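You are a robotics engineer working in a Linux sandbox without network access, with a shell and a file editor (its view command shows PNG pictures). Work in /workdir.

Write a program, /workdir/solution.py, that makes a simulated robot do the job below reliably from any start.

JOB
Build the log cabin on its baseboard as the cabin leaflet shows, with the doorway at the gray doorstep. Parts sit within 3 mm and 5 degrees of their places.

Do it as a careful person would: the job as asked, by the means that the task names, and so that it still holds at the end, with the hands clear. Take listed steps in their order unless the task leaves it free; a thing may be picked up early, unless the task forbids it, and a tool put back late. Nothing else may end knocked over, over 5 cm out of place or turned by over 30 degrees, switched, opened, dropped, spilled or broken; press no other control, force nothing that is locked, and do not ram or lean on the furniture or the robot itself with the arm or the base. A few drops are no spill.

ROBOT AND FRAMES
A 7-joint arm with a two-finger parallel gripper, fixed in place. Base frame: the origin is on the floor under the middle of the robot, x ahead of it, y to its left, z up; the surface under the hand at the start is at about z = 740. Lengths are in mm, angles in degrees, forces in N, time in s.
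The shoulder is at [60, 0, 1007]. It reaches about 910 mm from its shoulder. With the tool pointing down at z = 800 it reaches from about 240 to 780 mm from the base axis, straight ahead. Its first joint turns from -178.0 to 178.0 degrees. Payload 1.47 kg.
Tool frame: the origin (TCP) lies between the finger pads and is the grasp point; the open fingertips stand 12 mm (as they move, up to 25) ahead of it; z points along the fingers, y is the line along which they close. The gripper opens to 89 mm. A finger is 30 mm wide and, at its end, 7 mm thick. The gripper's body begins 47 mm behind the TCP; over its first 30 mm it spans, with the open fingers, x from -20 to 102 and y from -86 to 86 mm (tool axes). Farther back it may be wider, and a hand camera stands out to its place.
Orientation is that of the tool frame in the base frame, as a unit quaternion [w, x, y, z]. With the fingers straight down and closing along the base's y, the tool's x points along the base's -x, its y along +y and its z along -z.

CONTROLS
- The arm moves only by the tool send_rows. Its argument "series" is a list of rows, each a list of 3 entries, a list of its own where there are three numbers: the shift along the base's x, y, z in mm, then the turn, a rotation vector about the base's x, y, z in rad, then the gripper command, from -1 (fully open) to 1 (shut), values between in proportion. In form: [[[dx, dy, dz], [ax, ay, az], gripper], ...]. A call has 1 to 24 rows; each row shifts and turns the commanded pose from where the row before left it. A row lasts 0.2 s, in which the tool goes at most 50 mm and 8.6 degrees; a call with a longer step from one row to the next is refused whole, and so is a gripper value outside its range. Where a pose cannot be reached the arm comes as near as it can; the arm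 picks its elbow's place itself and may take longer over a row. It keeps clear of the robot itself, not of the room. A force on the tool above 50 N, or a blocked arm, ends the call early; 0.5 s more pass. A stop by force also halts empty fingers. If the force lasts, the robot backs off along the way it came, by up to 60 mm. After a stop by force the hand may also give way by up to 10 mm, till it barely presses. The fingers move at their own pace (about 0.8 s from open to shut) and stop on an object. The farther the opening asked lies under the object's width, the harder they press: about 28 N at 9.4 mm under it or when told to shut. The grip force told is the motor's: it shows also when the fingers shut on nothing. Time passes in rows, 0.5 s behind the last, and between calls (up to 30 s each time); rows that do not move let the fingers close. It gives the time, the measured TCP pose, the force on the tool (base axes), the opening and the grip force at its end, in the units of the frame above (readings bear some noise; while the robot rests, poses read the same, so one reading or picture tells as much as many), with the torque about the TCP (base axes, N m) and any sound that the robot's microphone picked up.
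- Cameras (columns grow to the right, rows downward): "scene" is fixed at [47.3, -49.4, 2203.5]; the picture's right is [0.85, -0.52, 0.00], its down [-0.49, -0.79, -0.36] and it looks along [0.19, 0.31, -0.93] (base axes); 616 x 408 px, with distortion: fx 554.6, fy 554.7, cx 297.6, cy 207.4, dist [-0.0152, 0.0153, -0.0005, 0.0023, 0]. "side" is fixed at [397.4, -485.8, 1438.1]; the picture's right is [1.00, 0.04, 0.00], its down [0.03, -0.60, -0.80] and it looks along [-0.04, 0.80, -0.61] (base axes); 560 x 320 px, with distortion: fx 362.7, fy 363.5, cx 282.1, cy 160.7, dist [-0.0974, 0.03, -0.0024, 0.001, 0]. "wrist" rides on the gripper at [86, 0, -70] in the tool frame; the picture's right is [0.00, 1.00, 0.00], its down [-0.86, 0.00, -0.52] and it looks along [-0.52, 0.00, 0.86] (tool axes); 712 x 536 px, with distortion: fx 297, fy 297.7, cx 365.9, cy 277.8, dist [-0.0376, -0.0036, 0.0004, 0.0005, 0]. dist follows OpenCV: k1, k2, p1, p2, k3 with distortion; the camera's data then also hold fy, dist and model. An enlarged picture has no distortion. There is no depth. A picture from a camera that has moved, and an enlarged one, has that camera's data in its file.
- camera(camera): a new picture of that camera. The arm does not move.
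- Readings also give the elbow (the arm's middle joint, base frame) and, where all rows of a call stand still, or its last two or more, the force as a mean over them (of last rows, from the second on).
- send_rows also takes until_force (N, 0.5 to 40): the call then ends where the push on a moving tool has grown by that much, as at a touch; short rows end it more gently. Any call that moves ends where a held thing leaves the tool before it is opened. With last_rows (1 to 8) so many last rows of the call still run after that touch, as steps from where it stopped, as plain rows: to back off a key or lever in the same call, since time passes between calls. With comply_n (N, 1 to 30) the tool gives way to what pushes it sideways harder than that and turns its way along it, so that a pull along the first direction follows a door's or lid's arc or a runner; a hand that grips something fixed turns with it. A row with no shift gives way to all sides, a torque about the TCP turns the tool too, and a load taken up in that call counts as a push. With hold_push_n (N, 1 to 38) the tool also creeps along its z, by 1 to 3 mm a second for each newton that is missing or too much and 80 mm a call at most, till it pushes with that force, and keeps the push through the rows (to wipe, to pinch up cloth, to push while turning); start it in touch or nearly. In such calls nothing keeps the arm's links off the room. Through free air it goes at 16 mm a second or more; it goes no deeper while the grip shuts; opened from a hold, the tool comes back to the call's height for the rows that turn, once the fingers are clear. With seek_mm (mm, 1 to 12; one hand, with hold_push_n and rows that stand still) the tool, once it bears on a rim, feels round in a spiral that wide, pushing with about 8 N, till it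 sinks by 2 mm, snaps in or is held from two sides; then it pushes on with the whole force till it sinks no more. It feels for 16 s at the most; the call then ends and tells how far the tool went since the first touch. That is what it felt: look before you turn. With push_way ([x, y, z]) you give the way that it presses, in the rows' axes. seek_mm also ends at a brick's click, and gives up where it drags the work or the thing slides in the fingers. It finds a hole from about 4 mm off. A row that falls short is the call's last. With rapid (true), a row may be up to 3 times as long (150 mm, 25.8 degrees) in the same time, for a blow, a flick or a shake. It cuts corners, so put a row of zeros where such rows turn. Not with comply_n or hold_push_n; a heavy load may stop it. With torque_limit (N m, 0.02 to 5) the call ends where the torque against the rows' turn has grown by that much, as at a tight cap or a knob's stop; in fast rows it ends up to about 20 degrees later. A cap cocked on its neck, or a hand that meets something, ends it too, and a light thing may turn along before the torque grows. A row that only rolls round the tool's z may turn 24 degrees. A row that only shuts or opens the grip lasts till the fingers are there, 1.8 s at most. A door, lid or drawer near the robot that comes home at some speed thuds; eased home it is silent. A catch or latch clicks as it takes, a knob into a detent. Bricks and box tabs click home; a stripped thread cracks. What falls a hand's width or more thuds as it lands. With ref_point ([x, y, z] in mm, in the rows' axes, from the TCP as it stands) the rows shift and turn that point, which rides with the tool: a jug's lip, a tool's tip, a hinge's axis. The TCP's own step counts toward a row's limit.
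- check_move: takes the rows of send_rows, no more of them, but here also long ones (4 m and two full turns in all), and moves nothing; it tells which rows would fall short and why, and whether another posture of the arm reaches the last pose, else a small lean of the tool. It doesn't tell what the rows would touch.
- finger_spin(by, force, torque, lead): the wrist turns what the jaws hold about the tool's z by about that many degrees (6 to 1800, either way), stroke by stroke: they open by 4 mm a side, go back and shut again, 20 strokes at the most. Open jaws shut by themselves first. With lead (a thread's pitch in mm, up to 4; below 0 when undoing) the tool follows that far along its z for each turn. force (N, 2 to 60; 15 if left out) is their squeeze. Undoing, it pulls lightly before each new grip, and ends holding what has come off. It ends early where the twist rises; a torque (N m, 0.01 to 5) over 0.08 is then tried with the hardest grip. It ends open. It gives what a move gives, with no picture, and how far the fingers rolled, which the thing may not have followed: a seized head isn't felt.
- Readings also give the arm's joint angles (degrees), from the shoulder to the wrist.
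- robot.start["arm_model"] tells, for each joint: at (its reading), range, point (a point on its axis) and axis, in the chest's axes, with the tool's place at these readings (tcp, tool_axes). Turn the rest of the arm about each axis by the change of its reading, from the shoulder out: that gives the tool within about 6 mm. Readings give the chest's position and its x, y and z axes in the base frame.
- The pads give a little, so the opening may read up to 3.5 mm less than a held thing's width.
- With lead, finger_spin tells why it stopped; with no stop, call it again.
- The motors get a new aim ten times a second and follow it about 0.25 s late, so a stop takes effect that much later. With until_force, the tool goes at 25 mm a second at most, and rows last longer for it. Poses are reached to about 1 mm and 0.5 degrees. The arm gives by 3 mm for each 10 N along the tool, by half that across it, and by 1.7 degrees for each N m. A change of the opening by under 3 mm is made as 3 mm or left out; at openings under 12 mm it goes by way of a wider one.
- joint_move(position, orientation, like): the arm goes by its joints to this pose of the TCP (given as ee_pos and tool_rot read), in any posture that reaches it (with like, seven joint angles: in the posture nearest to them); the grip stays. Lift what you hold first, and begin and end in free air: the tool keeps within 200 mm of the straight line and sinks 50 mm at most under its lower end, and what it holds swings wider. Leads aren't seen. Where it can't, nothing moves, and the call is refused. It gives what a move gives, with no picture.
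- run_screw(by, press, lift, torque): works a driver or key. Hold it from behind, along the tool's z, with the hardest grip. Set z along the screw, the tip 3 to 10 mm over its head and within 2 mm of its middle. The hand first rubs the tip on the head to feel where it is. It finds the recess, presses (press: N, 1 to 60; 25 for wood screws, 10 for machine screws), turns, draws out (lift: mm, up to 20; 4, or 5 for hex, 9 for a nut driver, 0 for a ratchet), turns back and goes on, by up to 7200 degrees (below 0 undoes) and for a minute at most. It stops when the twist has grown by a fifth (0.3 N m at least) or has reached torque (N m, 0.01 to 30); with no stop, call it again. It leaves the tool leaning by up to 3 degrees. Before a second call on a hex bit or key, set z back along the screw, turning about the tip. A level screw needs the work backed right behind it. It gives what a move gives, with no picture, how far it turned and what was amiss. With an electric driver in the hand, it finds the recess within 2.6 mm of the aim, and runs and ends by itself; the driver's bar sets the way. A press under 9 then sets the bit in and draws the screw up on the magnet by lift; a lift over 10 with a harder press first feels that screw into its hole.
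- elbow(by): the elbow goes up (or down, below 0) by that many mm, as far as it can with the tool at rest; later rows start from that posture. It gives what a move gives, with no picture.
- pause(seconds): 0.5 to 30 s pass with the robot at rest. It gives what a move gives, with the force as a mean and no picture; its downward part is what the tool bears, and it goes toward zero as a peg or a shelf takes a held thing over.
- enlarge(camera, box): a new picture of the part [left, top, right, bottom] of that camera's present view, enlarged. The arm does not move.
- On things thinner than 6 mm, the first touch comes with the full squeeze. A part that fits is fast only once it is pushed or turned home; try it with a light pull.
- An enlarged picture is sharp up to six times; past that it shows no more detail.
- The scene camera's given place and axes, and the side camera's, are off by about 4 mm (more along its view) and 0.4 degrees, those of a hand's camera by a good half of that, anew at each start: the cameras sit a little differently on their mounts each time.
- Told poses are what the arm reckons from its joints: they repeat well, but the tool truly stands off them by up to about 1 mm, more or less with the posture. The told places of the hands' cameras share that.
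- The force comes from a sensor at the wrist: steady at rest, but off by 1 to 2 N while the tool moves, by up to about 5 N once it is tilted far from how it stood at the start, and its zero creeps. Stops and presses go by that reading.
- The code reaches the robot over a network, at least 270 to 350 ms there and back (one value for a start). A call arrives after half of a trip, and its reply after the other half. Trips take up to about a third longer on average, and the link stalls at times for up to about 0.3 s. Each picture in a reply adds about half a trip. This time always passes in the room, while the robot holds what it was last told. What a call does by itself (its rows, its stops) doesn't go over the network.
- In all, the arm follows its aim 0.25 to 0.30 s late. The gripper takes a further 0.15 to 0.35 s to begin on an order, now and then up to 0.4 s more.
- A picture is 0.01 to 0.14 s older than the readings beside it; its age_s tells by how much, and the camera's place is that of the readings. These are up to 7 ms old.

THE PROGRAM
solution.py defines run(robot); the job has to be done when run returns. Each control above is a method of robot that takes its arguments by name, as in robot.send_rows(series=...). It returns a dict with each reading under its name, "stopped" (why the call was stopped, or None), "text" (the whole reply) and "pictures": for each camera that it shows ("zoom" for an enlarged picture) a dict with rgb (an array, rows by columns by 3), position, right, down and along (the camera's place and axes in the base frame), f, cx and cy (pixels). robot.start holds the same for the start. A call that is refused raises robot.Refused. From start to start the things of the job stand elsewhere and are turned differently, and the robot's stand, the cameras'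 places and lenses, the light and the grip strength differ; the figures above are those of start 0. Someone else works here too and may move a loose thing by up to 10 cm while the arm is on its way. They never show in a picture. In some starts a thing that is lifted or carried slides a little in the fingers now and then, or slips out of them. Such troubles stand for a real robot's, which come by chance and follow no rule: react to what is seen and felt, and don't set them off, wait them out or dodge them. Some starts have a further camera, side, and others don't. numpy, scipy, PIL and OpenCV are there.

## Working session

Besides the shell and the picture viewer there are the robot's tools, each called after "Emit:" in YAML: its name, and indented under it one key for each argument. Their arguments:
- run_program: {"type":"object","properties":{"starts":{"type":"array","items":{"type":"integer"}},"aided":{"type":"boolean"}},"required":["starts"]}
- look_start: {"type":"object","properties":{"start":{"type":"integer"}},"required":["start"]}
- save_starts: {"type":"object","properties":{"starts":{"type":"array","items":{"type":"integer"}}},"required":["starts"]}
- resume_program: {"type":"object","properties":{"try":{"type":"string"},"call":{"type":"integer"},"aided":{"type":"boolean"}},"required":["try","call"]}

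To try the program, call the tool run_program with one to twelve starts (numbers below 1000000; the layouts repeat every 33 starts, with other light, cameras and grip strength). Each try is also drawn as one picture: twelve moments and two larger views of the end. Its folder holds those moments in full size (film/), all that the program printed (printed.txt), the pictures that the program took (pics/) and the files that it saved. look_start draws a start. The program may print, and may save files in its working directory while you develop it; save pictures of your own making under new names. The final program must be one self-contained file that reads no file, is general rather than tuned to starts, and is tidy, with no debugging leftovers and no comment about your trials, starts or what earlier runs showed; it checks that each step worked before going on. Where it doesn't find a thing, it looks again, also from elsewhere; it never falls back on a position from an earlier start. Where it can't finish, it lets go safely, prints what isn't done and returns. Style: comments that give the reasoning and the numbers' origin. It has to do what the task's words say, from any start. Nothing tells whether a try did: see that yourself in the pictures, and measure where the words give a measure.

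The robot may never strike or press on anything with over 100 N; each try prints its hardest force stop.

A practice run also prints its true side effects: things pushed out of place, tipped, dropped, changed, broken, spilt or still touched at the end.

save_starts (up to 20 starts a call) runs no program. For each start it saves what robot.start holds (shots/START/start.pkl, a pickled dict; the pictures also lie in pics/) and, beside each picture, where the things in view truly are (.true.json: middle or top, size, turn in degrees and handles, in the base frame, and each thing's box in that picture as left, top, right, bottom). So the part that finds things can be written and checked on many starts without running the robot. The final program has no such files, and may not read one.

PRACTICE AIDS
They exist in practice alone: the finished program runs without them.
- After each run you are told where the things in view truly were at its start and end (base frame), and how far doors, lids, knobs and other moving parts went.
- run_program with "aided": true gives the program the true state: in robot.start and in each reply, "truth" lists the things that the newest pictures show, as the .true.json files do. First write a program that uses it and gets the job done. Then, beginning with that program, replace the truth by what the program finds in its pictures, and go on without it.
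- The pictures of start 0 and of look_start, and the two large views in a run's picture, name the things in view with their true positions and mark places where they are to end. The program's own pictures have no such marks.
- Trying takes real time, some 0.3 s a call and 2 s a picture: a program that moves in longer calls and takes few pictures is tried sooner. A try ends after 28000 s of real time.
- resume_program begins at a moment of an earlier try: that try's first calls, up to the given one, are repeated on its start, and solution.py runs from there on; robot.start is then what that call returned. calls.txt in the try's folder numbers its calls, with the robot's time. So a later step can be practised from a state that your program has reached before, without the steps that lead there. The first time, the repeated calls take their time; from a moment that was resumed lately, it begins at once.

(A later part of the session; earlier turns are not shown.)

```bash
cd /workdir && cat dev/35_world.py
```

```text
# ---------------------------------------------------------------- the table and what lies on it

TABLE = np.array([1280.0, 596.0])  # its sides, measured in the pictures
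TABLE_Z = 740.0                    # as the task tells it; a touch makes it exact later
LEAFLET_LEAN = 30.0                # the leaflets lean back by 33 degrees or more
WOOD = ("log", "gable")
CELL = 4.0                         # of the lattice in which fallen parts are sought
SLIDING = [4, 4, 0.01, 0.01, 0.01, 3]      # the slack of a thing that only slides on the ground


def disc(cells):
    return cv2.getStructuringElement(cv2.MORPH_ELLIPSE, (int(cells) | 1,) * 2)


def blobs(mask, least):
    """The connected parts of a mask that have at least so many cells, largest first."""
    count, labels, stats, _ = cv2.connectedComponentsWithStats(mask.astype(np.uint8))
    order = sorted(range(1, count), key=lambda k: -stats[k, cv2.CC_STAT_AREA])
    return [labels == k for k in order if stats[k, cv2.CC_STAT_AREA] >= least]


class Grid:
    """A level raster of points around the origin of T, on which pictures are laid flat."""

    def __init__(self, T, half_x, half_y, cell):
        x, y = np.meshgrid(np.arange(-half_x, half_x, cell), np.arange(-half_y, half_y, cell))
        self.T, self.cell = T, cell
        self.points = carry(T, np.stack([x, y, 0 * x], -1))

    def share(self, views, paints, hiding=(), spread=0.2):
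        """How much each cell looks like one of the paints: a mean of the views, NaN if unseen."""
        total, count = np.zeros((2,) + self.points.shape[:2])
        for view in views:
            pixels = view.project(self.points)[0]
            seen = view.sees(self.points) & (view.sample(pixels, view.covered(hiding)) == 0)
            rgb = view.sample(pixels)[seen]
            tints = tint(rgb) - view.cast
            total[seen] += np.max([likeness(paint, tints, spread) for paint in paints], axis=0)
            count[seen] += 1
        return total / np.where(count > 0, count, np.nan)

    def footprint(self, bodies, spare=0.0):
        mask = np.zeros(self.points.shape[:2], np.uint8)
        back = inv(self.T)
        for body in bodies:
            cells = (carry(back, body.points) - carry(back, self.points[0, 0]))[:, :2] / self.cell
            cv2.fillConvexPoly(mask, cv2.convexHull(cells.round().astype(np.int32)), 1)
        return cv2.dilate(mask, disc(2 * spare / self.cell)) > 0

    def rectangles(self, inside, around, sides, yaws):
        """Scores and frames, best first, of rectangles with much of one map in and one round them."""
        inner = (sides / self.cell).round().astype(int)
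        outer, size = inner + 8, inside.shape[::-1]
        best, best_yaw = np.zeros((2,) + inside.shape)
        for yaw in yaws:
            M = cv2.getRotationMatrix2D(np.array(size) / 2, yaw, 1)
            sums = [cv2.boxFilter(cv2.warpAffine(image, M, size), -1, tuple(window),
                                  normalize=False, borderType=cv2.BORDER_CONSTANT)
                    for image, window in ((inside, inner), (around, outer), (around, inner))]
            score = sums[0] / inner.prod() + (sums[1] - sums[2]) / (outer.prod() - inner.prod())
            score = cv2.warpAffine(score, M, size, flags=cv2.WARP_INVERSE_MAP)
            best, best_yaw = np.maximum(best, score), np.where(score > best, yaw, best_yaw)
        while True:
            cell = np.unravel_index(best.argmax(), best.shape)
            yield best[cell], shift(*self.points[cell]) @ turn(z=heading(self.T[:3, 0]) + best_yaw[cell])
            best[np.linalg.norm(self.points - self.points[cell], axis=2) < min(sides) - 10] = 0


def find_table(views):
    """The table's frame (x to the right, y away from the robot), or None."""
    grid = Grid(shift(z=TABLE_Z), 1400, 1400, 6.0)
    blue = (grid.share(views, ["table"], spread=0.14) > 0.8).astype(np.uint8)
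    patches = blobs(cv2.morphologyEx(blue, cv2.MORPH_OPEN, disc(5)), 250)
    if not patches:
        return None
    cells = grid.points[np.any(patches, axis=0)]
    # The leaflets hide much of the back. The front edge is where most blue cells line up foremost.
    yaws = bearing(cells.mean(0)) + np.arange(-60, 60, 0.25)
    depths = np.array([cells @ level(yaw) for yaw in yaws])
    depths -= np.percentile(depths, 0.1, axis=1, keepdims=True)
    T = turn(z=yaws[np.clip(15 - depths, 0, 10).sum(1).argmax()] - 90)
    low, high = np.percentile(carry(inv(T), cells), [0.1, 99.9], axis=0)
    if (high - low)[0] < 0.7 * TABLE[0] or (high - low)[1] > 1.2 * TABLE[1]:
        return None
    return T @ shift((low[0] + high[0]) / 2, low[1] - 3 + TABLE[1] / 2, TABLE_Z)


def base_guesses(views, table):
    """The two poses of the baseboard that fit the best green rectangle."""
    grid = Grid(table @ shift(z=BASE_H), *TABLE / 2, 3.0)
    green = np.nan_to_num(grid.share(views, ["base"]))
    slab = SHAPES["base"].corners[0]
    T = next(grid.rectangles(green, -green, np.ptp(slab, axis=0)[:2], np.arange(0.0, 180.0, 2.0)))[1]
    return [T @ turn(z=yaw) @ shift(y=-slab[:, 1].mean()) for yaw in (0, 180)]


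def find_base(views, table):
    tries = [Body("base", T) for T in base_guesses(views, table)]
    for body in tries:
        fit([body], views, [6, 6, 4, 0.1, 0.1, 3], reach=(8, 4, 2))
    best = max(tries, key=lambda body: body.match)
    return best if best.match > 0.4 else None


def lying_poses(kind):
    """The ways in which a part can rest, with x along it, on ground at z = 0."""
    if kind == "slat":
        return [shift(z=SLAT_H / 2), shift(z=SLAT_H / 2 + RAIL_H)]
    if kind == "gable":
        # It stands, lies flat, or leans on something.
        return [shift(z=LOG_H / 2)] + [shift(y=-side * 4, z=z) @ turn(x=-side * tilt) for side in
                                       (-1, 1) for z, tilt in ((GABLE_W / 2, 90), (18, 60))]
    poses = [shift(z=LOG_H / 2), shift(z=LOG_W / 2) @ turn(x=90)]
    return poses + [turn(z=180) @ T for T in poses] if kind == "door" else poses


def best_bars(share, cell, kinds):
    """For each kind, the score, cell and angle of the bar that fits best into a map."""
    size = int(np.hypot(*share.shape)) + 2
    found = {kind: (-1.0,) for kind in kinds}
    for angle in np.arange(0.0, 180.0, 3.0):
        M = cv2.getRotationMatrix2D((share.shape[1] / 2, share.shape[0] / 2), angle, 1)
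        M[:, 2] += (size - np.array(share.shape[::-1])) / 2
        turned = cv2.warpAffine(share.astype(np.float32), M, (size, size))

        def mean(length, width, along=0.0, across=0.0):
            window = int(length / cell) | 1, int(width / cell) | 1
            blurred = cv2.blur(turned, window, borderType=cv2.BORDER_CONSTANT)
            return np.roll(blurred, (round(across / cell), round(along / cell)), (0, 1))

        for kind in kinds:
            length, width = (SHAPES[kind].high - SHAPES[kind].low)[:2]
            # The bar is full, also near both its ends, and the paint stops at its ends and sides.
            inside = np.minimum(*(mean(14, width - 4, s * (length / 2 - 9)) for s in (-1, 1)))
            beyond = np.maximum(*(mean(6, width - 4, s * (length / 2 + 8)) for s in (-1, 1)))
            beside = sum(mean(length, 4, 0, s * (width / 2 + 7)) for s in (-1, 1))
            score = 0.6 * mean(length - 4, width - 2) + 0.4 * inside - 0.35 * beyond - 0.15 * beside
            spot = np.unravel_index(score.argmax(), score.shape)
            if score[spot] > found[kind][0]:
                found[kind] = score[spot], cv2.invertAffineTransform(M) @ [*spot[::-1], 1], angle
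    return found


def likeliest_pose(cells, votes, shape):
    """The pose in which a part covers the most votes, or None: the best of many tries breed."""
    seeds = np.flatnonzero(votes >= 2)
    if len(seeds) < 20:
        return None
    random = np.random.default_rng(0)
    inner = random.uniform(shape.low, shape.high, (400, 3))
    inner = inner[Body("", np.eye(4), shape).distance(inner) < -1][:120]
    weights = votes.flat[seeds] ** 3
    turns = Rotation.from_quat(random.normal(size=(20000, 4)))
    places = (cells.reshape(-1, 3)[random.choice(seeds, len(turns), p=weights / weights.sum())]
              - turns.apply(random.choice(inner, len(turns))))
    for spread in 8 * 0.85 ** np.arange(14):
        points = places[:, None] + inner @ turns.as_matrix().transpose(0, 2, 1)
        index = np.moveaxis((points - cells[0, 0, 0]) / CELL, -1, 0)
        order = np.argsort(-map_coordinates(votes, index, order=1, cval=-3).mean(1))
        best = frame(turns[order[0]].as_matrix(), places[order[0]])
        parents = order[:200].repeat(20)
        noise = random.normal(0, spread, (len(parents), 6)) * [2, 0.6, 0.6, 3, 0.8, 0.8]
        places = places[parents] + turns[parents].apply(noise[:, :3])
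        turns = turns[parents] * Rotation.from_rotvec(noise[:, 3:], degrees=True)
    return best


class World:
    """What is known of the things on the table."""

    def __init__(self, views, table, base):
        self.table, self.base = table.copy(), base
        self.table[2, 3] = base.T[2, 3] - BASE_H
        self.placed, self.loose = [], []
        self.misses = []                       # tool poses at which a grip has failed
        self.grid = Grid(self.table @ shift(z=4), *TABLE / 2 - 12, 3.0)
        self.boards = self._find_boards(views, self.grid)
        self.lumps = self._find_lumps(views, self.grid)

    def _find_boards(self, views, grid):
        """A board is a pale rectangle of known size with the table's blue round it."""
        pale = np.nan_to_num(grid.share(views, ("board", "slat") + WOOD, spread=0.15))
        blue = np.nan_to_num(grid.share(views, ["table"]))
        boards = []
        for score, T in grid.rectangles(pale - blue, blue, np.ptp(SHAPES["board"].points, axis=0)[:2],
                                        np.arange(-20.0, 20.1, 2.0)):
            if score < 0.8:
                return boards
            boards.append(Body("board", shift(z=-4) @ T))
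            fit(boards[-1:], views, SLIDING, [self.base], reach=(8, 4, 2))

    def _find_lumps(self, views, grid):
        """Whatever else hides the table: the leaflets and the cloth. They get a leaflet's slope."""
        other = (grid.share(views, ["table"], spread=0.14) < 0.15) & (grid.share(views, WOOD) < 0.4)
        other = (other & ~grid.footprint(self.boards + [self.base], 12)).astype(np.uint8)
        # Shadows are thin and go; the brown prints on a leaflet are holes and get filled.
        other = cv2.morphologyEx(other, cv2.MORPH_OPEN, disc(3))
        for patch in blobs(other, 3000 / grid.cell ** 2):
            outlines = cv2.findContours(patch.astype(np.uint8), cv2.RETR_EXTERNAL,
                                        cv2.CHAIN_APPROX_SIMPLE)[0]
            cv2.drawContours(other, outlines, -1, 1, cv2.FILLED)
        other = cv2.morphologyEx(other, cv2.MORPH_CLOSE, disc(5))
        other = cv2.dilate(cv2.morphologyEx(other, cv2.MORPH_OPEN, disc(7)), disc(3))
        lumps = []
        for patch in blobs(other, 3000 / grid.cell ** 2):
            cells = carry(inv(self.table), grid.points[patch])[:, :2].astype(np.float32)
            rim = cv2.approxPolyDP(cv2.convexHull(cells), 4.0, True)[:, 0]
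            if len(rim) > 2:
                corners = [(x, y + z * math.tan(math.radians(LEAFLET_LEAN)), z)
                           for x, y in rim for z in (0, 300)]
                lumps.append(Body("lump", self.table, Shape([("table", corners)])))
        return lumps

    @property
    def cabin(self):
        return [self.base] + self.placed

    @property
    def things(self):
        return self.boards + self.cabin + self.loose

    @property
    def vacant(self):
        return [seat for seat in SEATS if all(body.seat is not seat for body in self.placed)]

    @property
    def wanted(self):
        return collections.Counter(seat.kind for seat in self.vacant)

    @property
    def missing(self):
        return self.wanted - collections.Counter(body.kind for body in self.loose)

    @property
    def surplus(self):
        return collections.Counter(body.kind for body in self.loose) - self.wanted

    @property
    def cabin_lost(self):
        return self.base.match < 0.25

    @property
    def topmost(self):
        """The built-in parts that no other holds down."""
        return [body for body in self.placed if body.kind == "slat"
                or all(other.T[2, 3] < body.T[2, 3] + 1 for other in self.touching(body))]

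    def touching(self, body):
        points = carry(body.T, body.shape.at)
        return [other for other in self.placed if other.distance(points).min() < 1]

    def drift_under(self, seat):
        """How far the logs whose notches a seat's part goes into were seen to be off their seats."""
        drifts = [body.drift for body in self.touching(Body(seat.kind, self.base.T @ seat.T))
                  if abs(seat.T[2, 3] - body.seat.T[2, 3] - LOG_H / 2) < 1]
        return np.mean(drifts or [np.zeros(3)], axis=0)

    def unseat(self, body):
        self.placed.remove(body)
        self.loose.append(body)
        return body

    def on_base(self, body):
        slab = self.base.shape.corners[0]
        local = carry(inv(self.base.T), body.middle)[:2]
        return ((local > slab.min(0)[:2]) & (local < slab.max(0)[:2])).all()

    def raised(self, body):
        """Does the part lie on others? A board's edge or a rail lifts it by 9 mm at most."""
        under = body.middle[2] - abs(body.resting[:3, 2]) @ body.size / 2
        return under > self.ground(body.middle[None])[0] + 11

    def on_table(self, point):
        return (abs(carry(inv(self.table), point)[:2]) < TABLE / 2 - 40).all()

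    def ground(self, points):
        """The height of the table, a board or the baseboard under each point."""
        heights = np.full(len(points), self.table[2, 3])
        for body in self.boards + [self.base]:
            slab = body.shape.corners[0]
            local = carry(inv(body.T), points)[:, :2]
            over = ((local > slab.min(0)[:2]) & (local < slab.max(0)[:2])).all(1)
            heights[over] = body.T[2, 3] + slab[:, 2].max()
        return heights

    def clearance(self, points, skip=(), enough=15.0):
        """The least distance of the points from the table and all that is on it, up to `enough`."""
        low, high = points.min(0), points.max(0)
        least = min(enough, low[2] - self.table[2, 3])
        for body in self.things + self.lumps:
            corners = body.points
            near = ((points > corners.min(0) - least) & (points < corners.max(0) + least)).all(1) \
                if (low < corners.max(0) + least).all() and (high > corners.min(0) - least).all() else []
            if body not in skip and np.any(near):
                least = min(least, body.distance(points[near]).min())
            if least < 0:
                break
        return least

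    def has_room(self, points, gap, but):
        """Are the points that far from all but the ground and that one part?"""
        return all(body.distance(points).min() > gap for body in self.cabin + self.loose + self.lumps
                   if body is not but and body.distance(points[:1])[0] < 250)

    def discover(self, views, middle=None):
        """Adds the unknown parts that the views show, on the whole table or around a point."""
        # The pictures agree best at the height of the parts' tops.
        grid = Grid(self.table @ shift(z=16), *TABLE / 2 + 30, 2.0) if middle is None else \
            Grid(shift(*middle[:2], self.table[2, 3] + 16), 220, 220, 2.0)
        # Paint that runs out of the pictures could be taken for a shorter part.
        seen = np.any([view.sees(grid.points) for view in views], axis=0).astype(np.uint8)
        rim = cv2.erode(seen, disc(5), borderValue=0) == 0
        new = []
        for paints in (("slat",), WOOD):
            kinds = [kind for kind in self.wanted if SHAPES[kind].paints[0] in paints]
            share = np.nan_to_num(grid.share(views, paints, self.placed + self.loose))
            share[grid.footprint(self.loose + self.placed, 3) | self._off_limits(grid)] = 0
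            done = np.zeros(share.shape, bool)
            while kinds:
                patches = blobs((share > 0.45) & ~done, 450 / grid.cell ** 2)
                if not patches:
                    break
                whole = not rim[patches[0]].any()
                body = whole and self._explain(views, grid, share, patches[0], kinds)
                if body and self.admit(body):
                    new.append(body)
                    share[grid.footprint([body], 4)] = 0
                else:
                    done |= patches[0]
        return [body for body in new if body in self.loose]

    def admit(self, body):
        """Adds the part, unless it lies inside one that shows more of its outline."""
        inside = [other for other in self.loose + self.placed if other.near(body, 0)
                  and min(other.distance(carry(body.T, body.shape.at[::4])).min(),
                          body.distance(carry(other.T, other.shape.at[::4])).min()) < -3]
        if any(other in self.placed or other.match * other.size[0] > body.match * body.size[0]
               for other in inside):
            return False
        self.loose = [other for other in self.loose if other not in inside] + [body]
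        return True

    def _off_limits(self, grid):
        """Cells with prints or sills, which have the parts' colours."""
        flat = grid.points.copy()
        flat[..., 2] = self.table[2, 3] + 20
        local = carry(inv(self.base.T), flat)
        sills = (abs(local[..., 0]) < 100) & (abs(abs(local[..., 1]) - BAY_Y) < 12)
        away = (abs(carry(inv(self.table), flat)[..., :2]) > TABLE / 2 + [-18, 60]).any(-1)
        return np.any([sills, away] + [lump.distance(flat) < 0 for lump in self.lumps], axis=0)

    def _explain(self, views, grid, share, patch, kinds):
        """The part that best explains a patch of paint, or None."""
        rows, columns = np.nonzero(patch)
        top, left = max(rows.min() - 10, 0), max(columns.min() - 10, 0)
        near = share * (cv2.dilate(patch.astype(np.uint8), disc(12 / grid.cell)) > 0)
        bars = best_bars(near[top:rows.max() + 10, left:columns.max() + 10], grid.cell, kinds)
        good = max(0.25, max(bar[0] for bar in bars.values()) - 0.15)
        tries = []
        for kind, (score, cell, angle) in bars.items():
            if score < good:
                continue
            middle = grid.points[0, 0] + grid.T[:3, :2] @ (grid.cell * (cell + [left, top]))
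            bar = shift(*middle[:2]) @ turn(z=heading(grid.T[:3, 0]) + angle)
            half = SHAPES[kind].high[0] - 5
            ends = self.ground(carry(bar, [[-half, 0, 0], [0, 0, 0], [half, 0, 0]]))
            if ends[1] < ends.max():                           # it leans over a board's edge
                bar = bar @ shift(z=ends[::2].mean()) @ turn(
                    y=math.degrees((ends[0] - ends[2]) / (2 * half)))
            else:
                bar = bar @ shift(z=ends[1])
            close = [view for view in views if view.sees(bar[:3, 3], 20)]
            for pose in lying_poses(kind):
                body = Body(kind, bar @ pose)
                flat = self.refit(body, close, reach=(8, 4, 2))
                # A short part, tilted, also fits a piece of a long one, but leaves paint over.
                covers = grid.footprint([body], 3)[patch].mean()
                tries.append((body.match + 0.3 * score + 0.4 * covers + 0.08 * flat, body))
        best = max(tries, key=lambda item: item[0], default=(0, None))[1]
        return best if best and best.match > 0.4 else None

    def refit(self, body, views, reach=(4, 2, 1.5)):
        """Fits a part's pose. Tells whether it lies flat on the ground, and then puts it just so."""
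        roll = {"gable": 15, "slat": 3}.get(body.kind, 0.3)   # a log's roll hardly shows
        fit([body], views, [5, 5, 5, roll, 6, 6], self.cabin + self.loose, reach)
        lying = body.T @ body.resting
        flat = shift(*lying[:3, 3]) @ turn(z=heading(lying[:3, 0])) @ inv(body.resting)
        points = carry(flat, body.shape.points)
        under = self.ground(body.middle[None])[0]
        if lying[2, 2] < 0.99 or abs(lying[2, 0]) > 0.06 or self.ground(points).max() > under:
            return False
        for height in (under, under + RAIL_H) if body.kind == "slat" else (under,):
            if abs(points[:, 2].min() - height) < 4:
                body.T = shift(z=height - points[:, 2].min()) @ flat
                fit([body], views, SLIDING, self.cabin + self.loose, reach[-2:], shift(*body.middle))
                return True
        return False

    def revise(self, views, middle):
        """Checks the parts that the views show in full, and adds new ones around a point."""
        for board in self.boards:
            fit([board], views, [3, 3, 0.01, 0.01, 0.01, 0.5], self.cabin + self.loose, (8, 4, 1.5))
        for body in list(self.loose):
            showing = [view for view in views if view.sees(body.points).all()]
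            if len(showing) > 1:
                self.refit(body, showing)
                if body.match < 0.4:
                    self.loose.remove(body)
        return self.discover(views, middle)

    def relocate(self, views):
        """Finds the cabin anew, wherever it has been moved, in pictures of the whole table."""
        here = [body.T for body in self.cabin]
        tries = []
        for T in [self.base.T] + base_guesses(views, self.table):
            for body, start in zip(self.cabin, here):
                body.T = T @ inv(here[0]) @ start
            fit(self.cabin, views, SLIDING, reach=(8, 4, 2))
            tries.append((self.base.match, [body.T for body in self.cabin]))
        # The old place wins a tie, as a roof may hide the doorstep that tells front from back.
        self.base.match, poses = max(tries, key=lambda item: item[0] + 0.1 * (item is tries[0]))
        for body, T in zip(self.cabin, poses):
            body.T = T

    def start_afresh(self, views):
        """Finds the cabin, the boards and the loose parts anew."""
        self.relocate(views)
        self.boards = max(self._find_boards(views, self.grid), self.boards, key=len)
        self.loose = []
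        self.discover(views)

    def search(self, views, kind):
        """Adds a part that lies in any pose, as one that has fallen on the cabin or on others."""
        T = likeliest_pose(*self._votes(views, SHAPES[kind].paints[0]), SHAPES[kind])
        if T is None:
            return
        T = self.table @ T
        close = [view for view in views if view.sees(T[:3, 3], 20)]
        # The votes tell neither a log's roll nor at which end a doorway log's notch is.
        across = unit(np.cross(UP, T[:3, 0]))
        level_roll = frame(np.c_[T[:3, 0], across, np.cross(T[:3, 0], across)], T[:3, 3])
        tries = [Body(kind, T)] if kind in ("gable", "slat") else [
            Body(kind, level_roll @ turn(z=flip) @ turn(x=roll)) for roll in (0, 90, 45, -45)
            for flip in ((0, 180) if kind == "door" else (0,))]
        for body in tries:
            fit_along(body, close, [5, 5, 5, 0.3, 5, 5], self.cabin + self.loose, None)
            self.refit(body, close)
        best = max(tries, key=lambda body: body.match)
        if best.match > 0.35:
            self.admit(best)

    def _votes(self, views, paint):
        """Cells over the table, in its frame, and how much the pictures speak for a part in each.

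        A picture votes for a cell where it shows the paint and no known thing explains that, and
        against it where it shows something else and no known thing may be hiding the cell.
        """
        cells = np.stack(np.meshgrid(np.arange(-TABLE[0] / 2, TABLE[0] / 2, CELL),
                                     np.arange(-TABLE[1] / 2 - 40, TABLE[1] / 4, CELL),
                                     np.arange(-CELL / 2, 170, CELL), indexing="ij"), -1)
        points = carry(self.table, cells.reshape(-1, 3))
        votes = np.zeros(len(points))
        known = self.cabin + self.loose
        for view in views:
            rgb = cv2.GaussianBlur(view.rgb, (0, 0), 1.0)
            like = likeness(paint, tint(rgb) - view.cast) > 0.35
            unsure = like | (rgb.max(2) < 40) | (view.covered(known, 1.5, WOOD + ("slat",)) > 0)
            fresh = like & (view.covered(known, 2.5, WOOD if paint in WOOD else (paint,)) == 0)
            seen = view.sees(points)
            column, row = view.project(points[seen])[0].round().astype(int).T
            votes[seen] += np.where(fresh, 1.0, np.where(unsure, 0.0, -1.5))[row, column]
        hopeful = np.flatnonzero(votes > -1)
        for body in self.things + self.lumps:
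            votes[hopeful[body.distance(points[hopeful]) < -1]] = -3
        votes[points[:, 2] < self.table[2, 3]] = -3
        return cells, votes.clip(-3).reshape(cells.shape[:3])
```

```bash
cd /workdir && cat dev/40_arm.py dev/50_scout.py
```

```text
# ---------------------------------------------------------------- the arm

SHOULDER = np.array([60.0, 0.0, 1007.0])
FULL_OPEN = 89.0
SHORT = "the arm fell short"


def upright_hand(yaw):
    """The tool's axes with the fingers straight down and the camera toward `yaw`."""
    return turn(z=yaw) @ turn(x=180)


def bearing(point):
    return heading(point - SHOULDER)


def radius(point):
    return float(np.hypot(*(point - SHOULDER)[:2]))


def stance(T, wrist=None):
    """A tool pose as x, y, z, yaw and lean (a level rotation vector), to be blended linearly.

    The yaw is unwrapped as the last joint needs it, whose zero has the camera
    pointing away from the robot. That joint's reading settles the doubtful half turn.
    """
    axis = np.cross(-UP, T[:3, 2])
    lean = unit(axis) * angle_between(-UP, T[:3, 2])
    ahead = bearing(T[:3, 3]) - (0.0 if wrist is None else wrist)
    yaw = ahead + wrap(heading((turn(*-lean) @ T)[:3, 0]) - ahead)
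    return np.r_[T[:3, 3], yaw, lean[:2]]


def posed(s):
    return shift(*s[:3]) @ turn(s[4], s[5]) @ upright_hand(s[3])


def strain(T):
    """How awkward a tool pose is: 0 when easy, 1 at the arm's limits."""
    # The link lengths are those of the arm's model: the wrist lies 247 mm behind the TCP and
    # 76 mm to the robot's side, and the stretched arm takes it 649 mm from the shoulder.
    way = T[:3, 2]
    out = T[:3, 3] - 247.0 * way - SHOULDER
    span = np.linalg.norm(out - 76.0 * unit(out - way * (out @ way)))
    wrist = abs(stance(T)[3] - bearing(T[:3, 3]))
    return max(0.0, (span - 590.0) / 52.0, (250.0 - span) / 110.0,
               (250.0 - radius(T[:3, 3])) / 100.0, (wrist - 110.0) / 55.0)


def shell(x0, x1, y0, y1, z0, z1, step):
    """Points on the faces of a box."""
    lines = [np.linspace(a, b, math.ceil(abs(b - a) / step) + 1)
             for a, b in ((x0, x1), (y0, y1), (z0, z1))]
    points = np.stack(np.meshgrid(*lines), -1).reshape(-1, 3)
    return points[((points == [x0, y0, z0]) | (points == [x1, y1, z1])).any(1)]


@functools.lru_cache(None)
def hand_points(opening):
    """Points on the hand in the tool frame. All but the fingers have 5 mm to spare."""
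    tip, half = tip_ahead(opening), opening / 2
    # A finger is 7 mm thick at its end and 32 mm at its joint, 60 mm farther back.
    fingers = [(x, side * (half + share * (7 + 0.42 * back)), tip - back)
               for x in (-15, -7.5, 0, 7.5, 15) for side in (-1, 1) for share in (0, 0.5, 1)
               for back in (0, 2.5, 5, 8, 12, 16, 21, 28, 36, 44)]
    return np.vstack([fingers,
                      shell(-25, 25, -half - 46, half + 46, -90, tip - 50, 12),     # linkage
                      shell(-43, 43, -62, 62, -150, -77, 16),                       # housing
                      shell(60, 107, -28, 28, -150, -50, 14),                       # camera
                      shell(-67, 55, -55, 55, -310, -95, 28)])                      # wrist


class Arm:
    """Moves the tool along straight, eased legs and keeps the newest readings."""

    def __init__(self, robot):
        self.robot, self.readings = robot, robot.start
        self.asked = FULL_OPEN
        # The pose readings are biased against the told place of the hand's camera.
        # Everything is measured by that camera, so its pictures set the bias.
        self.bias = np.zeros(6)
        # Rows add up on the commanded pose, which the tool misses by some 0.3 mm at random.
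        self.aim = self.pose
        self.agree_with(View(robot.start["pictures"]["wrist"]), 1.0)

    @property
    def pose(self):
        w, x, y, z = self.readings["tool_rot"]
        axes = turn(*self.bias[3:])[:3, :3] @ Rotation.from_quat([x, y, z, w]).as_matrix()
        return frame(axes, self.readings["ee_pos"] + self.bias[:3])

    @property
    def opening(self):
        return self.readings["opening"]

    @property
    def stance(self):
        return stance(self.aim, self.readings["joint angles"][6])

    def agree_with(self, view, share=0.15):
        before = self.pose
        self.bias += share * np.r_[(view.tool - before)[:3, 3], twist(view.tool @ inv(before))[3:]]
        self.aim = self.pose @ inv(before) @ self.aim

    def _rows(self, poses):
        grip = float(np.clip(1 - 2 * self.asked / FULL_OPEN, -1, 1))
        return [[(b[:3, 3] - a[:3, 3]).tolist(),
                 Rotation.from_matrix(b[:3, :3] @ a[:3, :3].T).as_rotvec().tolist(), grip]
                for a, b in zip([self.aim] + poses, poses)]

    def send(self, poses, **options):
        """Goes through the poses, one for each row. Returns why it was stopped, or None."""
        for first in range(0, len(poses), 24):
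            batch = poses[first:first + 24]
            self.readings = self.robot.send_rows(series=self._rows(batch), **options)
            self.aim = batch[-1]
            if self.readings["stopped"] or "out of reach" in self.readings["text"]:
                self.aim = self.pose
                return self.readings["stopped"] or SHORT
        for _ in range(4):
            if np.linalg.norm((self.pose - self.aim)[:3, 3]) < 4:
                return None
            self.readings = self.robot.pause(seconds=0.5)      # the arm lags on fast swings
        self.aim = self.pose
        return SHORT

    def path(self, goals, step=48.0, swing=8.0):
        """Poses for rows of at most `step` mm and `swing` degrees, slower near each goal."""
        poses, a = [], self.stance
        for goal in goals:
            b = stance(goal)
            rows = max(np.linalg.norm((b - a)[:3]) / step,
                       np.linalg.norm((b - a)[3:]) * 1.05 / swing)
            count = math.ceil(rows + 1.2) if rows > 0.3 else 1
            pace = np.minimum(1.0, np.minimum(np.arange(count), np.arange(count)[::-1]) * 0.6 + 0.4)
            poses += [posed(a + (b - a) * share) for share in pace.cumsum() / pace.sum()]
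            a = b
        return poses

    def move(self, *goals, step=48.0, swing=8.0, **options):
        return self.send(self.path(goals, step, swing), **options)

    def settle(self):
        """Waits in free air till the tool is at rest, and learns where rows really lead."""
        for _ in range(5):
            before = self.pose
            self.readings = self.robot.pause(seconds=0.5)
            if np.linalg.norm(twist(inv(before) @ self.pose)) < 0.6:
                break
        self.aim = blend(self.aim, self.pose, 0.2)

    @property
    def winding(self):
        """Rows let joints 1 and 3 drift against each other, till one of them comes to its end."""
        return abs(self.readings["joint angles"][2])

    def raise_elbow(self):
        if self.winding > 35:
            self.readings = self.robot.elbow(by=200)
            self.aim = blend(self.aim, self.pose, 0.5)

    def unwind(self, T):
        """Goes by the joints to a pose in free air, in a posture like that of the start."""
        ahead = bearing(T[:3, 3])
        x, y, z, w = Rotation.from_matrix(T[:3, :3]).as_quat()
        self.readings = self.robot.joint_move(
            position=T[:3, 3].tolist(), orientation=[w, x, y, z],
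            like=[ahead, 0.0, 0.0, 100.0, 0.0, 80.0, ahead - stance(T)[3]])
        self.aim = self.pose

    def grip(self, opening):
        self.asked = opening
        self.send([self.aim])


# ---------------------------------------------------------------- getting about and looking

SIGHT = unit([-0.19, 0.0, 0.98])   # the middle of what the hand's camera sees past the fingers
HIGH = 1040.0                      # with the tool this high, nothing on the table is in the way


class Trouble(Exception):
    """A step didn't work out. The message says how."""


def aimed(target, distance, yaw, sight):
    """The tool pose from which the hand's camera sees the target along that sight line."""
    T = upright_hand(yaw)
    now = T[:3, :3] @ SIGHT
    T = turn(*unit(np.cross(now, sight)) * angle_between(now, sight)) @ T
    return shift(*target - distance * sight - carry(T, EYE[:3, 3])) @ T


def vantages(target, distance, yaw, sight):
    """Reachable tool poses for seeing the target, from the wished one to ever less alike."""
    changes = itertools.product((0, -30, 30, -60, 60), range(0, 61, 10), range(0, 360, 30),
                                (0, 50, 100, 170, 250))
    for swing, tilt, way, more in sorted(changes, key=lambda c: abs(c[0]) / 3 + c[1] + c[3] / 5):
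        line = turn(*tilt * level(way))[:3, :3] @ sight
        if line[2] < -0.55 and (tilt or not way):
            T = aimed(target, distance + more, yaw + swing, line)
            if strain(T) < 0.85:
                yield T


def eased(T):
    """The pose, drawn in toward the robot or out from it as far as the arm's reach asks."""
    way = level(bearing(T[:3, 3]))
    poses = [shift(*gap * way) @ T for gap in sorted(range(-200, 201, 20), key=abs)]
    return min(poses, key=lambda pose: round(max(0.8, strain(pose)), 2))


class Scout:
    """Moves the hand about the table without touching anything, and keeps the map of it."""

    def __init__(self, robot):
        self.robot, self.arm = robot, Arm(robot)
        self.lens = View(robot.start["pictures"]["wrist"])
        self.mount, self.cast = np.eye(4), np.zeros(2)
        self.world, self.mapped = None, False
        self.surveys = 0
        self.held, self.hold = None, None      # the part in the hand, and its pose in the tool frame

    def room(self, T, opening=None, skip=(), enough=15.0):
        """How far the hand, with what it holds, stays from everything when the tool is at T."""
        points = hand_points(round(self.arm.opening if opening is None else opening))
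        if self.held:
            points = np.vstack([points, carry(self.hold, self.held.shape.at[::4])])
        return self.world.clearance(carry(T, points), skip, enough)

    def way_to(self, goal):
        """The lowest free way to the goal: up, across and down."""
        start = self.arm.aim
        if self.world is None:
            return shift(z=max(0.0, HIGH - start[2, 3])) @ start, goal
        margin = min(self.room(start), self.room(goal)) - 2
        ease = max(0.97, strain(start), strain(goal)) + 0.02
        middle = posed((self.arm.stance + stance(goal)) / 2)
        ways = [[goal]]
        for height in np.arange(min(start[2, 3], goal[2, 3]), HIGH + 100, 25.0):
            a, b, c = (eased(shift(z=max(0.0, height - T[2, 3])) @ T) for T in (start, middle, goal))
            ways += [[a, c, goal], [a, b, c, goal]]
        for way in ways:
            poses = self.arm.path(way, step=15.0, swing=6.0)
            if all(strain(T) < ease for T in poses) and all(self.room(T) > margin for T in poses):
                return way
        raise Trouble("there is no free way for the hand")

    def travel(self, goal):
        arm = self.arm
        for first in (True, False):
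            stop = arm.move(*self.way_to(goal))
            if stop not in (None, SHORT):
                break
            arm.raise_elbow()
            if not stop and (arm.winding < 70 or not first):
                return
            if first:
                # A move by the joints may sink by 50 mm, so the hand goes up for it.
                ahead = bearing(arm.aim[:3, 3])
                rest = shift(*SHOULDER[:2], HIGH + 60) @ turn(z=ahead) @ shift(x=460) @ upright_hand(0)
                stop = arm.move(*self.way_to(rest))
                if stop not in (None, SHORT) or arm.pose[2, 3] < HIGH - 80:
                    break
                arm.unwind(rest)
        raise Trouble(stop)

    def go(self, *goals, **options):
        stop = self.arm.move(*goals, **options)
        if stop:
            raise Trouble(stop)

    def shot(self, points):
        """An enlarged picture of the points and their surroundings from where the hand is."""
        self.arm.settle()
        self.lens.T = self.arm.pose @ EYE
        pixels = self.lens.project(points)[0]
        # Outside these bounds the picture shows only the hand or is blurred by the lens.
        low = np.clip(pixels.min(0), [60, 0], [560, 280])
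        high = np.clip(pixels.max(0), low + 100, [660, 380])
        picture = self.robot.enlarge(camera="wrist", box=[int(c) for c in (*low, *high)])
        view = View(picture["pictures"]["zoom"], self.arm.opening, self.mount, self.cast)
        self.arm.agree_with(view)
        return view

    def look(self, target, span, distance, yaw, sight):
        """A picture of all within `span` of the target, from as near the wished place as may be."""
        for T in vantages(target, distance, yaw, sight):
            if self.room(T, enough=25.0) >= 25.0 if self.world else T[2, 3] >= HIGH:
                self.travel(T)
                return self.shot(target + [span * level(angle) for angle in range(0, 360, 30)])
        raise Trouble("there is no place to look from")

    def look_across(self, body, spare=45.0):
        """Two pictures of a part, 20 degrees to either side of it, which gives its height."""
        across = 0.36 * level(heading(body.T[:3, 0]) + 90)
        across *= np.sign(across @ (body.middle - self.arm.pose[:3, 3]) + 1e-6)
        length = body.size[0]
        return [self.look(body.middle, length / 2 + spare, 170 + 0.6 * length,
                          bearing(body.middle), unit(side * across - UP)) for side in (1, -1)]

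    def find_table(self):
        """Finds the table with the fixed camera; if that fails, the hand's camera looks round."""
        scene = View(self.robot.camera(camera="scene")["pictures"]["scene"])
        scene.cast = colour_cast([scene])
        table, views = find_table([scene]), []
        here = self.arm.pose[:3, 3]
        for swing, tilt in itertools.product((-100, -50, 0, 50, 100), (20, 55)):
            if table is None:
                yaw = bearing(here) + swing
                self.travel(eased(shift(*here[:2], HIGH + 100) @ turn(*tilt * level(yaw - 90))
                                  @ upright_hand(yaw)))
                self.arm.settle()
                views.append(View(self.robot.camera(camera="wrist")["pictures"]["wrist"], FULL_OPEN))
        if views:
            table = find_table(self.balance(views))
        if table is None:
            raise Trouble("the table isn't to be seen")
        return table

    def balance(self, views):
        self.cast = colour_cast(views)
        for view in views:
            view.cast = self.cast
        return views

    def survey(self, table):
        """Pictures of the table's front part in two rows, which overlap by half.

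        Each new survey looks from other places than the last.
        """
        sight = unit(0.2 * min(self.surveys, 1) * level(137.0 * self.surveys) - UP)
        self.surveys += 1
        side = np.sign(carry(inv(table), self.arm.pose[:3, 3])[0] + 1e-6)
        spots = [(side * way * u, depth - TABLE[1] / 2, 10.0)
                 for way, depth in ((1, 110), (-1, 300)) for u in (460, 230, 0, -230, -460)]
        return [self.look(spot, 270.0, 400.0, heading(table[:3, 1]), sight)
                for spot in carry(table, spots)]

    def look_round(self):
        """Pictures of the cabin from above and from four sides."""
        middle = carry(self.world.base.T, [0, 0, 40])
        ahead = heading(self.world.table[:3, 1])
        return [self.look(middle, 170.0, 290.0, ahead, unit(slant * level(ahead + way) - UP))
                for slant, way in ((0.5, 90), (0.5, 0), (0.5, -90), (0.4, 180), (0, 0))]

    def map_table(self):
        """Makes the map, and calibrates the hand's camera on the baseboard."""
        self.world, self.mount = None, np.eye(4)
        table = self.find_table()
        views = self.balance(self.survey(table))
        table = next(T for T in (find_table(views), table) if T is not None)
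        base = find_base(views, table)
        if base is None:
            raise Trouble("the baseboard isn't to be seen")
        self.world = World(views, table, base)
        self.world.discover(views)
        # Seen from all round, the baseboard tells how the camera sits on the hand,
        # except for how high; a touch between the sills supplies that.
        ahead = heading(table[:3, 1])
        for swing, tilt, way in ((0, 25, 180), (0, 20, 0), (75, 22, 150), (75, 12, -90),
                                 (-75, 12, 90), (-75, 22, 210)):
            sight = -unit(UP + math.tan(math.radians(tilt)) * level(ahead + way))
            views.append(self.look(base.T[:3, 3], 170.0, 270.0, ahead + swing, sight))
        fit([base], views, [4, 4, 4, 0.1, 0.1, 1], self.world.loose)
        base.T[2, 3] = self.feel(base.T)
        self.mount = fit([base], views, [4, 4, 0.2, 0.1, 0.1, 1], self.world.loose, (4, 2, 1.5),
                         mount_slack=[3, 3, 3, 0.4, 0.4, 0.4])
        if base.match < 0.6:
            raise Trouble("the pictures of the baseboard don't agree")
        self.world = World(views, table, base)
        self.world.discover(views)
        self.mapped = True

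    def feel(self, spot):
        """The height at which the shut fingers touch down on a spot of the baseboard."""
        self.arm.grip(0.0)
        T = min((spot @ shift(z=tip_ahead(0)) @ upright_hand(yaw) for yaw in (0, 180)), key=strain)
        self.travel(shift(z=40) @ T)
        self.go(shift(z=14) @ T)
        touched = self.arm.move(shift(z=-10) @ T, step=2.0, until_force=3.5)
        height = self.arm.pose[2, 3] - tip_ahead(0)
        self.go(shift(z=50) @ T)
        if not touched or abs(height - TABLE_Z - BASE_H) > 4:
            raise Trouble("the fingers didn't meet the baseboard")
        return height

    def examine(self, body):
        """Looks at a loose part closely and tells anew what lies there."""
        world, views, middle = self.world, self.look_across(body), body.middle
        fallen = world.on_base(body) or world.raised(body)
        world.loose.remove(body)
        if fallen:
            world.refit(body, views)
            if body.match > 0.35 and world.admit(body):
                return body
        for new in world.revise(views, middle):
            if new.kind == body.kind and np.linalg.norm(new.middle - middle) < 25:
                return new
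        raise Trouble(f"the {body.name} isn't where it was seen")

    def take_stock(self):
        """Surveys the table anew, and searches for the parts that are then still missing."""
        world = self.world
        views = self.survey(world.table)
        world.start_afresh(views)
        if not (world.missing or world.surplus):
            return
        views += self.look_round()
        # Of a kind that there are too many of, some may be pieces of the missing part.
        world.loose = [body for body in world.loose if body.kind not in world.surplus
                       or body.match > 0.6 and not world.on_base(body) and not world.raised(body)]
        for kind in list(world.missing.elements()):
            world.search(views, kind)
        world.discover(views)
```

```bash
cd /workdir && cat dev/60_plan.py
```

```text
# ---------------------------------------------------------------- grips and ways

HOVER = 50.0                       # the hand comes to a part, and leaves it, straight over this way
FINGER_W = 30.0
OVERHANG = 2.5                     # how far past a ledge the middle of a part's weight is let go


class Grip:
    """A way to take a part across its section: the tool's pose and the opening to come with."""

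    def __init__(self, body, T, hold, width, opening):
        self.body, self.T, self.width, self.opening = body, T, width, opening
        self.hold = hold           # the part's pose in the tool frame


def grips(body, for_seating):
    """The reachable grips on a part, best first.

    For seating, the pads lie flat on the part, and its end (a doorway log's notched one) lies
    45 to 97 mm ahead, where the camera measures it well.
    """
    half = body.size[0] / 2
    best = {"door": -13.0}.get(body.kind, max(0.0, half - 88))
    stations = [best + s * gap for gap in (0, 5, 10, 18, 30, 45, 62, 80) for s in (-1, 1)][1:]
    rises = {"slat": (1.5, 2.5), "gable": (13.0, 22.0)}.get(body.kind, (2.5, 6.0, 10.5))
    if not body.upright:
        rises = (2.5, 6.0)
        if body.kind == "gable":                               # foot to apex, or foot to lip
            rises, stations = (2.5, 6.0, 10.5), (0, -7, 7, -half - 1, half + 1)
    pitches = (0, -10, 10, -20, 20) if for_seating else (0, -15, 15, -30, 30, -45, 45)
    rolls = (0,) if for_seating else (0, -10, 10, -20, 20)
    # A doorway log is short enough to be taken by its ends too.
    flips = (0, 180, 90, 270) if body.kind == "door" and not for_seating else (0, 180)
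    options = itertools.product(flips, stations, rises, pitches, rolls, (12.0, 6.0))

    def cost(option):
        flip, along, rise, pitch, roll, spare = option
        return (abs(along - best) / 20 + rises.index(rise) + abs(pitch) / 15 + abs(roll) / 5
                + 1.5 * (spare < 12) + wrists[flip] / 200 + flip % 180 / 20)

    frames = {flip: body.resting @ turn(z=flip) for flip in flips}
    wrists = {flip: abs(wrap(heading((body.T @ F)[:3, 0]) - bearing(body.middle)))
              for flip, F in frames.items()}
    sections = {}
    for flip, along, rise, pitch, roll, spare in sorted(options, key=cost):
        if abs(along) > (13 if flip % 180 else half + 1) or for_seating and (
                not 45 <= half - along <= 97 or body.kind == "door" and flip):
            continue
        if (flip, along) not in sections:
            points = carry(inv(frames[flip]), body.shape.at)
            across = points[abs(points[:, 0] - along) < 15, 1]
            sections[flip, along] = across.min(), across.max(), points[:, 2].min()
        low, high, under = sections[flip, along]
        # `rise` is the height of the fingertips' lowest corner over the part's underside.
        height = under + rise + 15 * abs(math.sin(math.radians(pitch))) \
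            + (high - low) / 2 * abs(math.sin(math.radians(roll)))
        tips = frames[flip] @ shift(along, (low + high) / 2, height)
        hand = turn(y=pitch) @ turn(x=180) @ shift(z=-tip_ahead(high - low))
        T = body.T @ tips @ turn(x=roll) @ hand
        # Each pad has to reach 3 mm down a side of the part.
        x, y, z = carry(inv(T) @ body.T, body.shape.at).T
        pinched = y[(abs(x) < 14) & (z < tip_ahead(high - low) - 3)]
        if (min(pinched.max(initial=0), -pinched.min(initial=0)) > (high - low) / 2 - 2
                and max(strain(T), strain(T @ shift(z=-HOVER))) < 0.95):
            # Rolled pads may or may not turn the part with them, so half of the roll is assumed.
            yield Grip(body, T, inv(tips @ turn(x=roll / 2) @ hand), high - low,
                       min(FULL_OPEN, high - low + spare + 0.4 * abs(roll)))


def is_free(world, grip):
    """Do the hand, on its way in and as it shuts, and the part, on its way out, stay clear?"""
    body = grip.body
    if any(abs(twist(inv(miss) @ grip.T)).max() < 8 for miss in world.misses):
        return False
    way = [grip.T @ shift(z=-back) for back in (0, 12, 28, HOVER)]
    return (all(world.clearance(carry(T, hand_points(round(grip.opening))), (), 2) >= 1.3 for T in way)
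            and world.clearance(carry(grip.T, hand_points(round(grip.width))), [body], 2) >= 1.3
            and all(world.clearance(carry(T @ inv(grip.T) @ body.T, body.shape.at[::4]), [body], 2) > 0
                    for T in way[1:]))


def any_grip(world, body):
    return next((grip for grip in grips(body, for_seating=False) if is_free(world, grip)), None)


def is_near(world, body, seat):
    """Does the part lie in its seat, or a slat at least in line with it?"""
    offs = [twist(inv(world.base.T @ seat.T @ twin) @ body.T) for twin in TWINS[seat.kind]]
    return any((abs(off) < [30 if seat.kind == "slat" else 4, 4, 4, 10, 5, 5]).all() for off in offs)


def seating(world, seat, grip):
    """The pose, in the baseboard's frame, in which a part so gripped can be let go; or None."""
    hand = hand_points(round(grip.width + 8))
    for entry in seat.entries:
        poses = [entry @ twin for twin in TWINS[seat.kind]]
        tools = [(world.base.T @ pose @ inv(grip.hold), pose) for pose in poses]
        for T, pose in sorted(tools, key=lambda pair: strain(pair[0])):
            if T[2, 2] < -0.7 and max(strain(T), strain(shift(z=25) @ T)) < 0.92 and all(
                    world.clearance(carry(T @ shift(z=-back), hand), [grip.body], 2) > 0.4
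                    for back in (0, 10, 25)):
                return pose
    return None


def free_spots(world, body):
    """Poses in which the part would lie as it does now, but level, clear of all and easy to reach."""
    under = carry(inv(body.resting), body.shape.points)[:, 2].min()
    spots = carry(world.table, [(u, v, 0) for u in range(-560, 561, 20)
                                for v in range(60 - int(TABLE[1] / 2), 61, 20)])
    for spot in sorted(spots, key=lambda p: abs(radius(p) - 480) + math.dist(p, body.middle) / 4):
        for swing in (0, 180, 90, -90):
            T = (shift(*spot[:2], world.ground(spot[None])[0] - under)
                 @ turn(z=heading(world.table[:3, 0]) + swing) @ inv(body.resting))
            points = carry(T, body.shape.at[::4])
            if np.ptp(world.ground(points)) == 0 and world.has_room(points, 22.0, body):
                yield T


def ledge_spots(world, body):
    """Poses on the boards' edges from which a lying part rolls off once it is let go.

    The 9 mm drop gives a log a quarter turn; a gable, whose foot is to overhang, stays leaning
    on the edge.
    """
    lying = inv(body.resting)
    low = carry(lying, body.shape.points).min(0)
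    weight = carry(lying, [0, 0, GABLE_WEIGHT if body.kind == "gable" else 0])
    spots = []
    for board, yaw, flip in itertools.product(world.boards, (0, 90, 180, 270), (0, 180)):
        pose = turn(z=flip) @ shift(0, -weight[1], -low[2]) @ lying
        if body.kind != "gable" or pose[1, 2] > 0:
            half = abs(carry(turn(z=yaw), board.shape.high))
            reach = half[0] + 0.6 * low[0]
            spots += [(board.T @ turn(z=yaw) @ shift(along, -half[1] - OVERHANG, BOARD_H), pose)
                      for along in np.arange(-reach, reach, 15.0)]
    for edge, pose in sorted(spots, key=lambda spot: abs(radius(spot[0][:3, 3]) - 480)):
        points = carry(pose, body.shape.at[::4])
        swept = carry(edge, np.vstack([points, points - [0, 16, 5], points - [0, 32, 5]]))
        if not (world.on_table(carry(edge, [0, -10, 0])) and world.has_room(swept, 12.0, body)):
            continue
        way = righting(edge @ pose) if body.kind == "gable" else ()
        if all(strain(T) < 0.8 and world.clearance(carry(T, hand_points(0)), (), 2) > 1.3 for T in way):
            yield edge @ pose


def pushing(*frames):
    """Tool poses that have the shut fingers' narrow side at each frame, facing along its x."""
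    ways = [[T @ shift(-FINGER_W / 2, 0, tip_ahead(0)) @ upright_hand(yaw) for T in frames]
            for yaw in (0, 180)]
    return min(ways, key=lambda way: max(map(strain, way)))


def righting(T):
    """The way on which the shut fingers stand up a gable that was let go on a ledge.

    As the gable rises round the ledge, its foot's upper edge goes from 25 mm before the ledge
    and 13 mm up, first inward and then steeply down. The fingers follow that edge, which would
    jam if it had to slide along them.
    """
    weight = carry(T, [0, 0, GABLE_WEIGHT]) - (GABLE_W / 2 + BOARD_H) * UP
    ledge = shift(*weight) @ turn(z=heading(T[:3, 2])) @ shift(x=OVERHANG)
    return pushing(*(ledge @ shift(-gap, 0, height)
                     for gap, height in ((40, 10), (19, 9.5), (16, 2.5), (13, 2.5))))


def nudging(place, body, past):
    """The way on which the shut fingers push a slat along the roof to its place, or so far past."""
    off = body.middle - place[:3, 3]
    way = -place[:3, 0] * np.sign(off @ place[:3, 0])
    end = shift(*place[:3, 3]) @ turn(z=heading(way)) @ shift(-SLAT_L / 2, 0, -4)
    return pushing(end @ shift(x=off @ way - 6), end @ shift(x=past))


def shoving(world, body):
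    """From where to where the shut fingers push a hemmed-in part along itself; or None.

    That is as far as it takes for a grip, or else, off the baseboard, as far as the part will go.
    """
    here, longest = body.T, (20, None)

    @functools.lru_cache(None)
    def comes_free(ahead, distance):
        body.T = shift(*distance * level(ahead)) @ here
        grip, body.T = any_grip(world, body), here
        return grip is not None

    for lean, aside, rise, yaw, flip in itertools.product(
            (0, -20, 20), (0, -4, 4), (3.0, 10.5), (90, -90, 0, 180), (0, 180)):
        ahead = heading(here[:3, 0]) + flip
        points = carry(turn(z=-ahead) @ here, body.shape.at)
        tail = points[points[:, 0] < points[:, 0].min() + 3]
        nose = points[(points[:, 0] > points[:, 0].max() - 10) & (points[:, 2] > points[:, 2].min() + 3)]
        behind = 6 + (7 if yaw % 180 else 15)                  # a gap, and half of the fingers
        start = (turn(z=ahead) @ shift(tail[:, 0].min() - behind, tail[:, 1].mean() + aside,
                                       tail[:, 2].min() + rise)
                 @ turn(x=lean) @ shift(z=tip_ahead(0)) @ upright_hand(yaw))
        if rise > np.ptp(tail[:, 2]) - 3.5 or any(
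                world.clearance(carry(start @ shift(z=-back), hand_points(0)), (), 2) < 1
                for back in (0, 20, HOVER)):
            continue
        for distance in range(0, 151, 10):
            way = turn(z=ahead) @ shift(x=distance)
            end = way @ turn(z=-ahead) @ start
            # The part may brush along what it lies against.
            if not (world.on_table(body.middle + distance * level(ahead)) and strain(end) < 0.9
                    and world.clearance(carry(way, nose), [body], 2) > -2.5
                    and world.clearance(carry(end, hand_points(0)), [body], 2) > 0):
                break
            if distance % 30 == 20 and comes_free(ahead, distance - 10):
                return start, end
            if distance > longest[0] and not world.on_base(body):
                longest = distance, (start, end)
    return longest[1]
```

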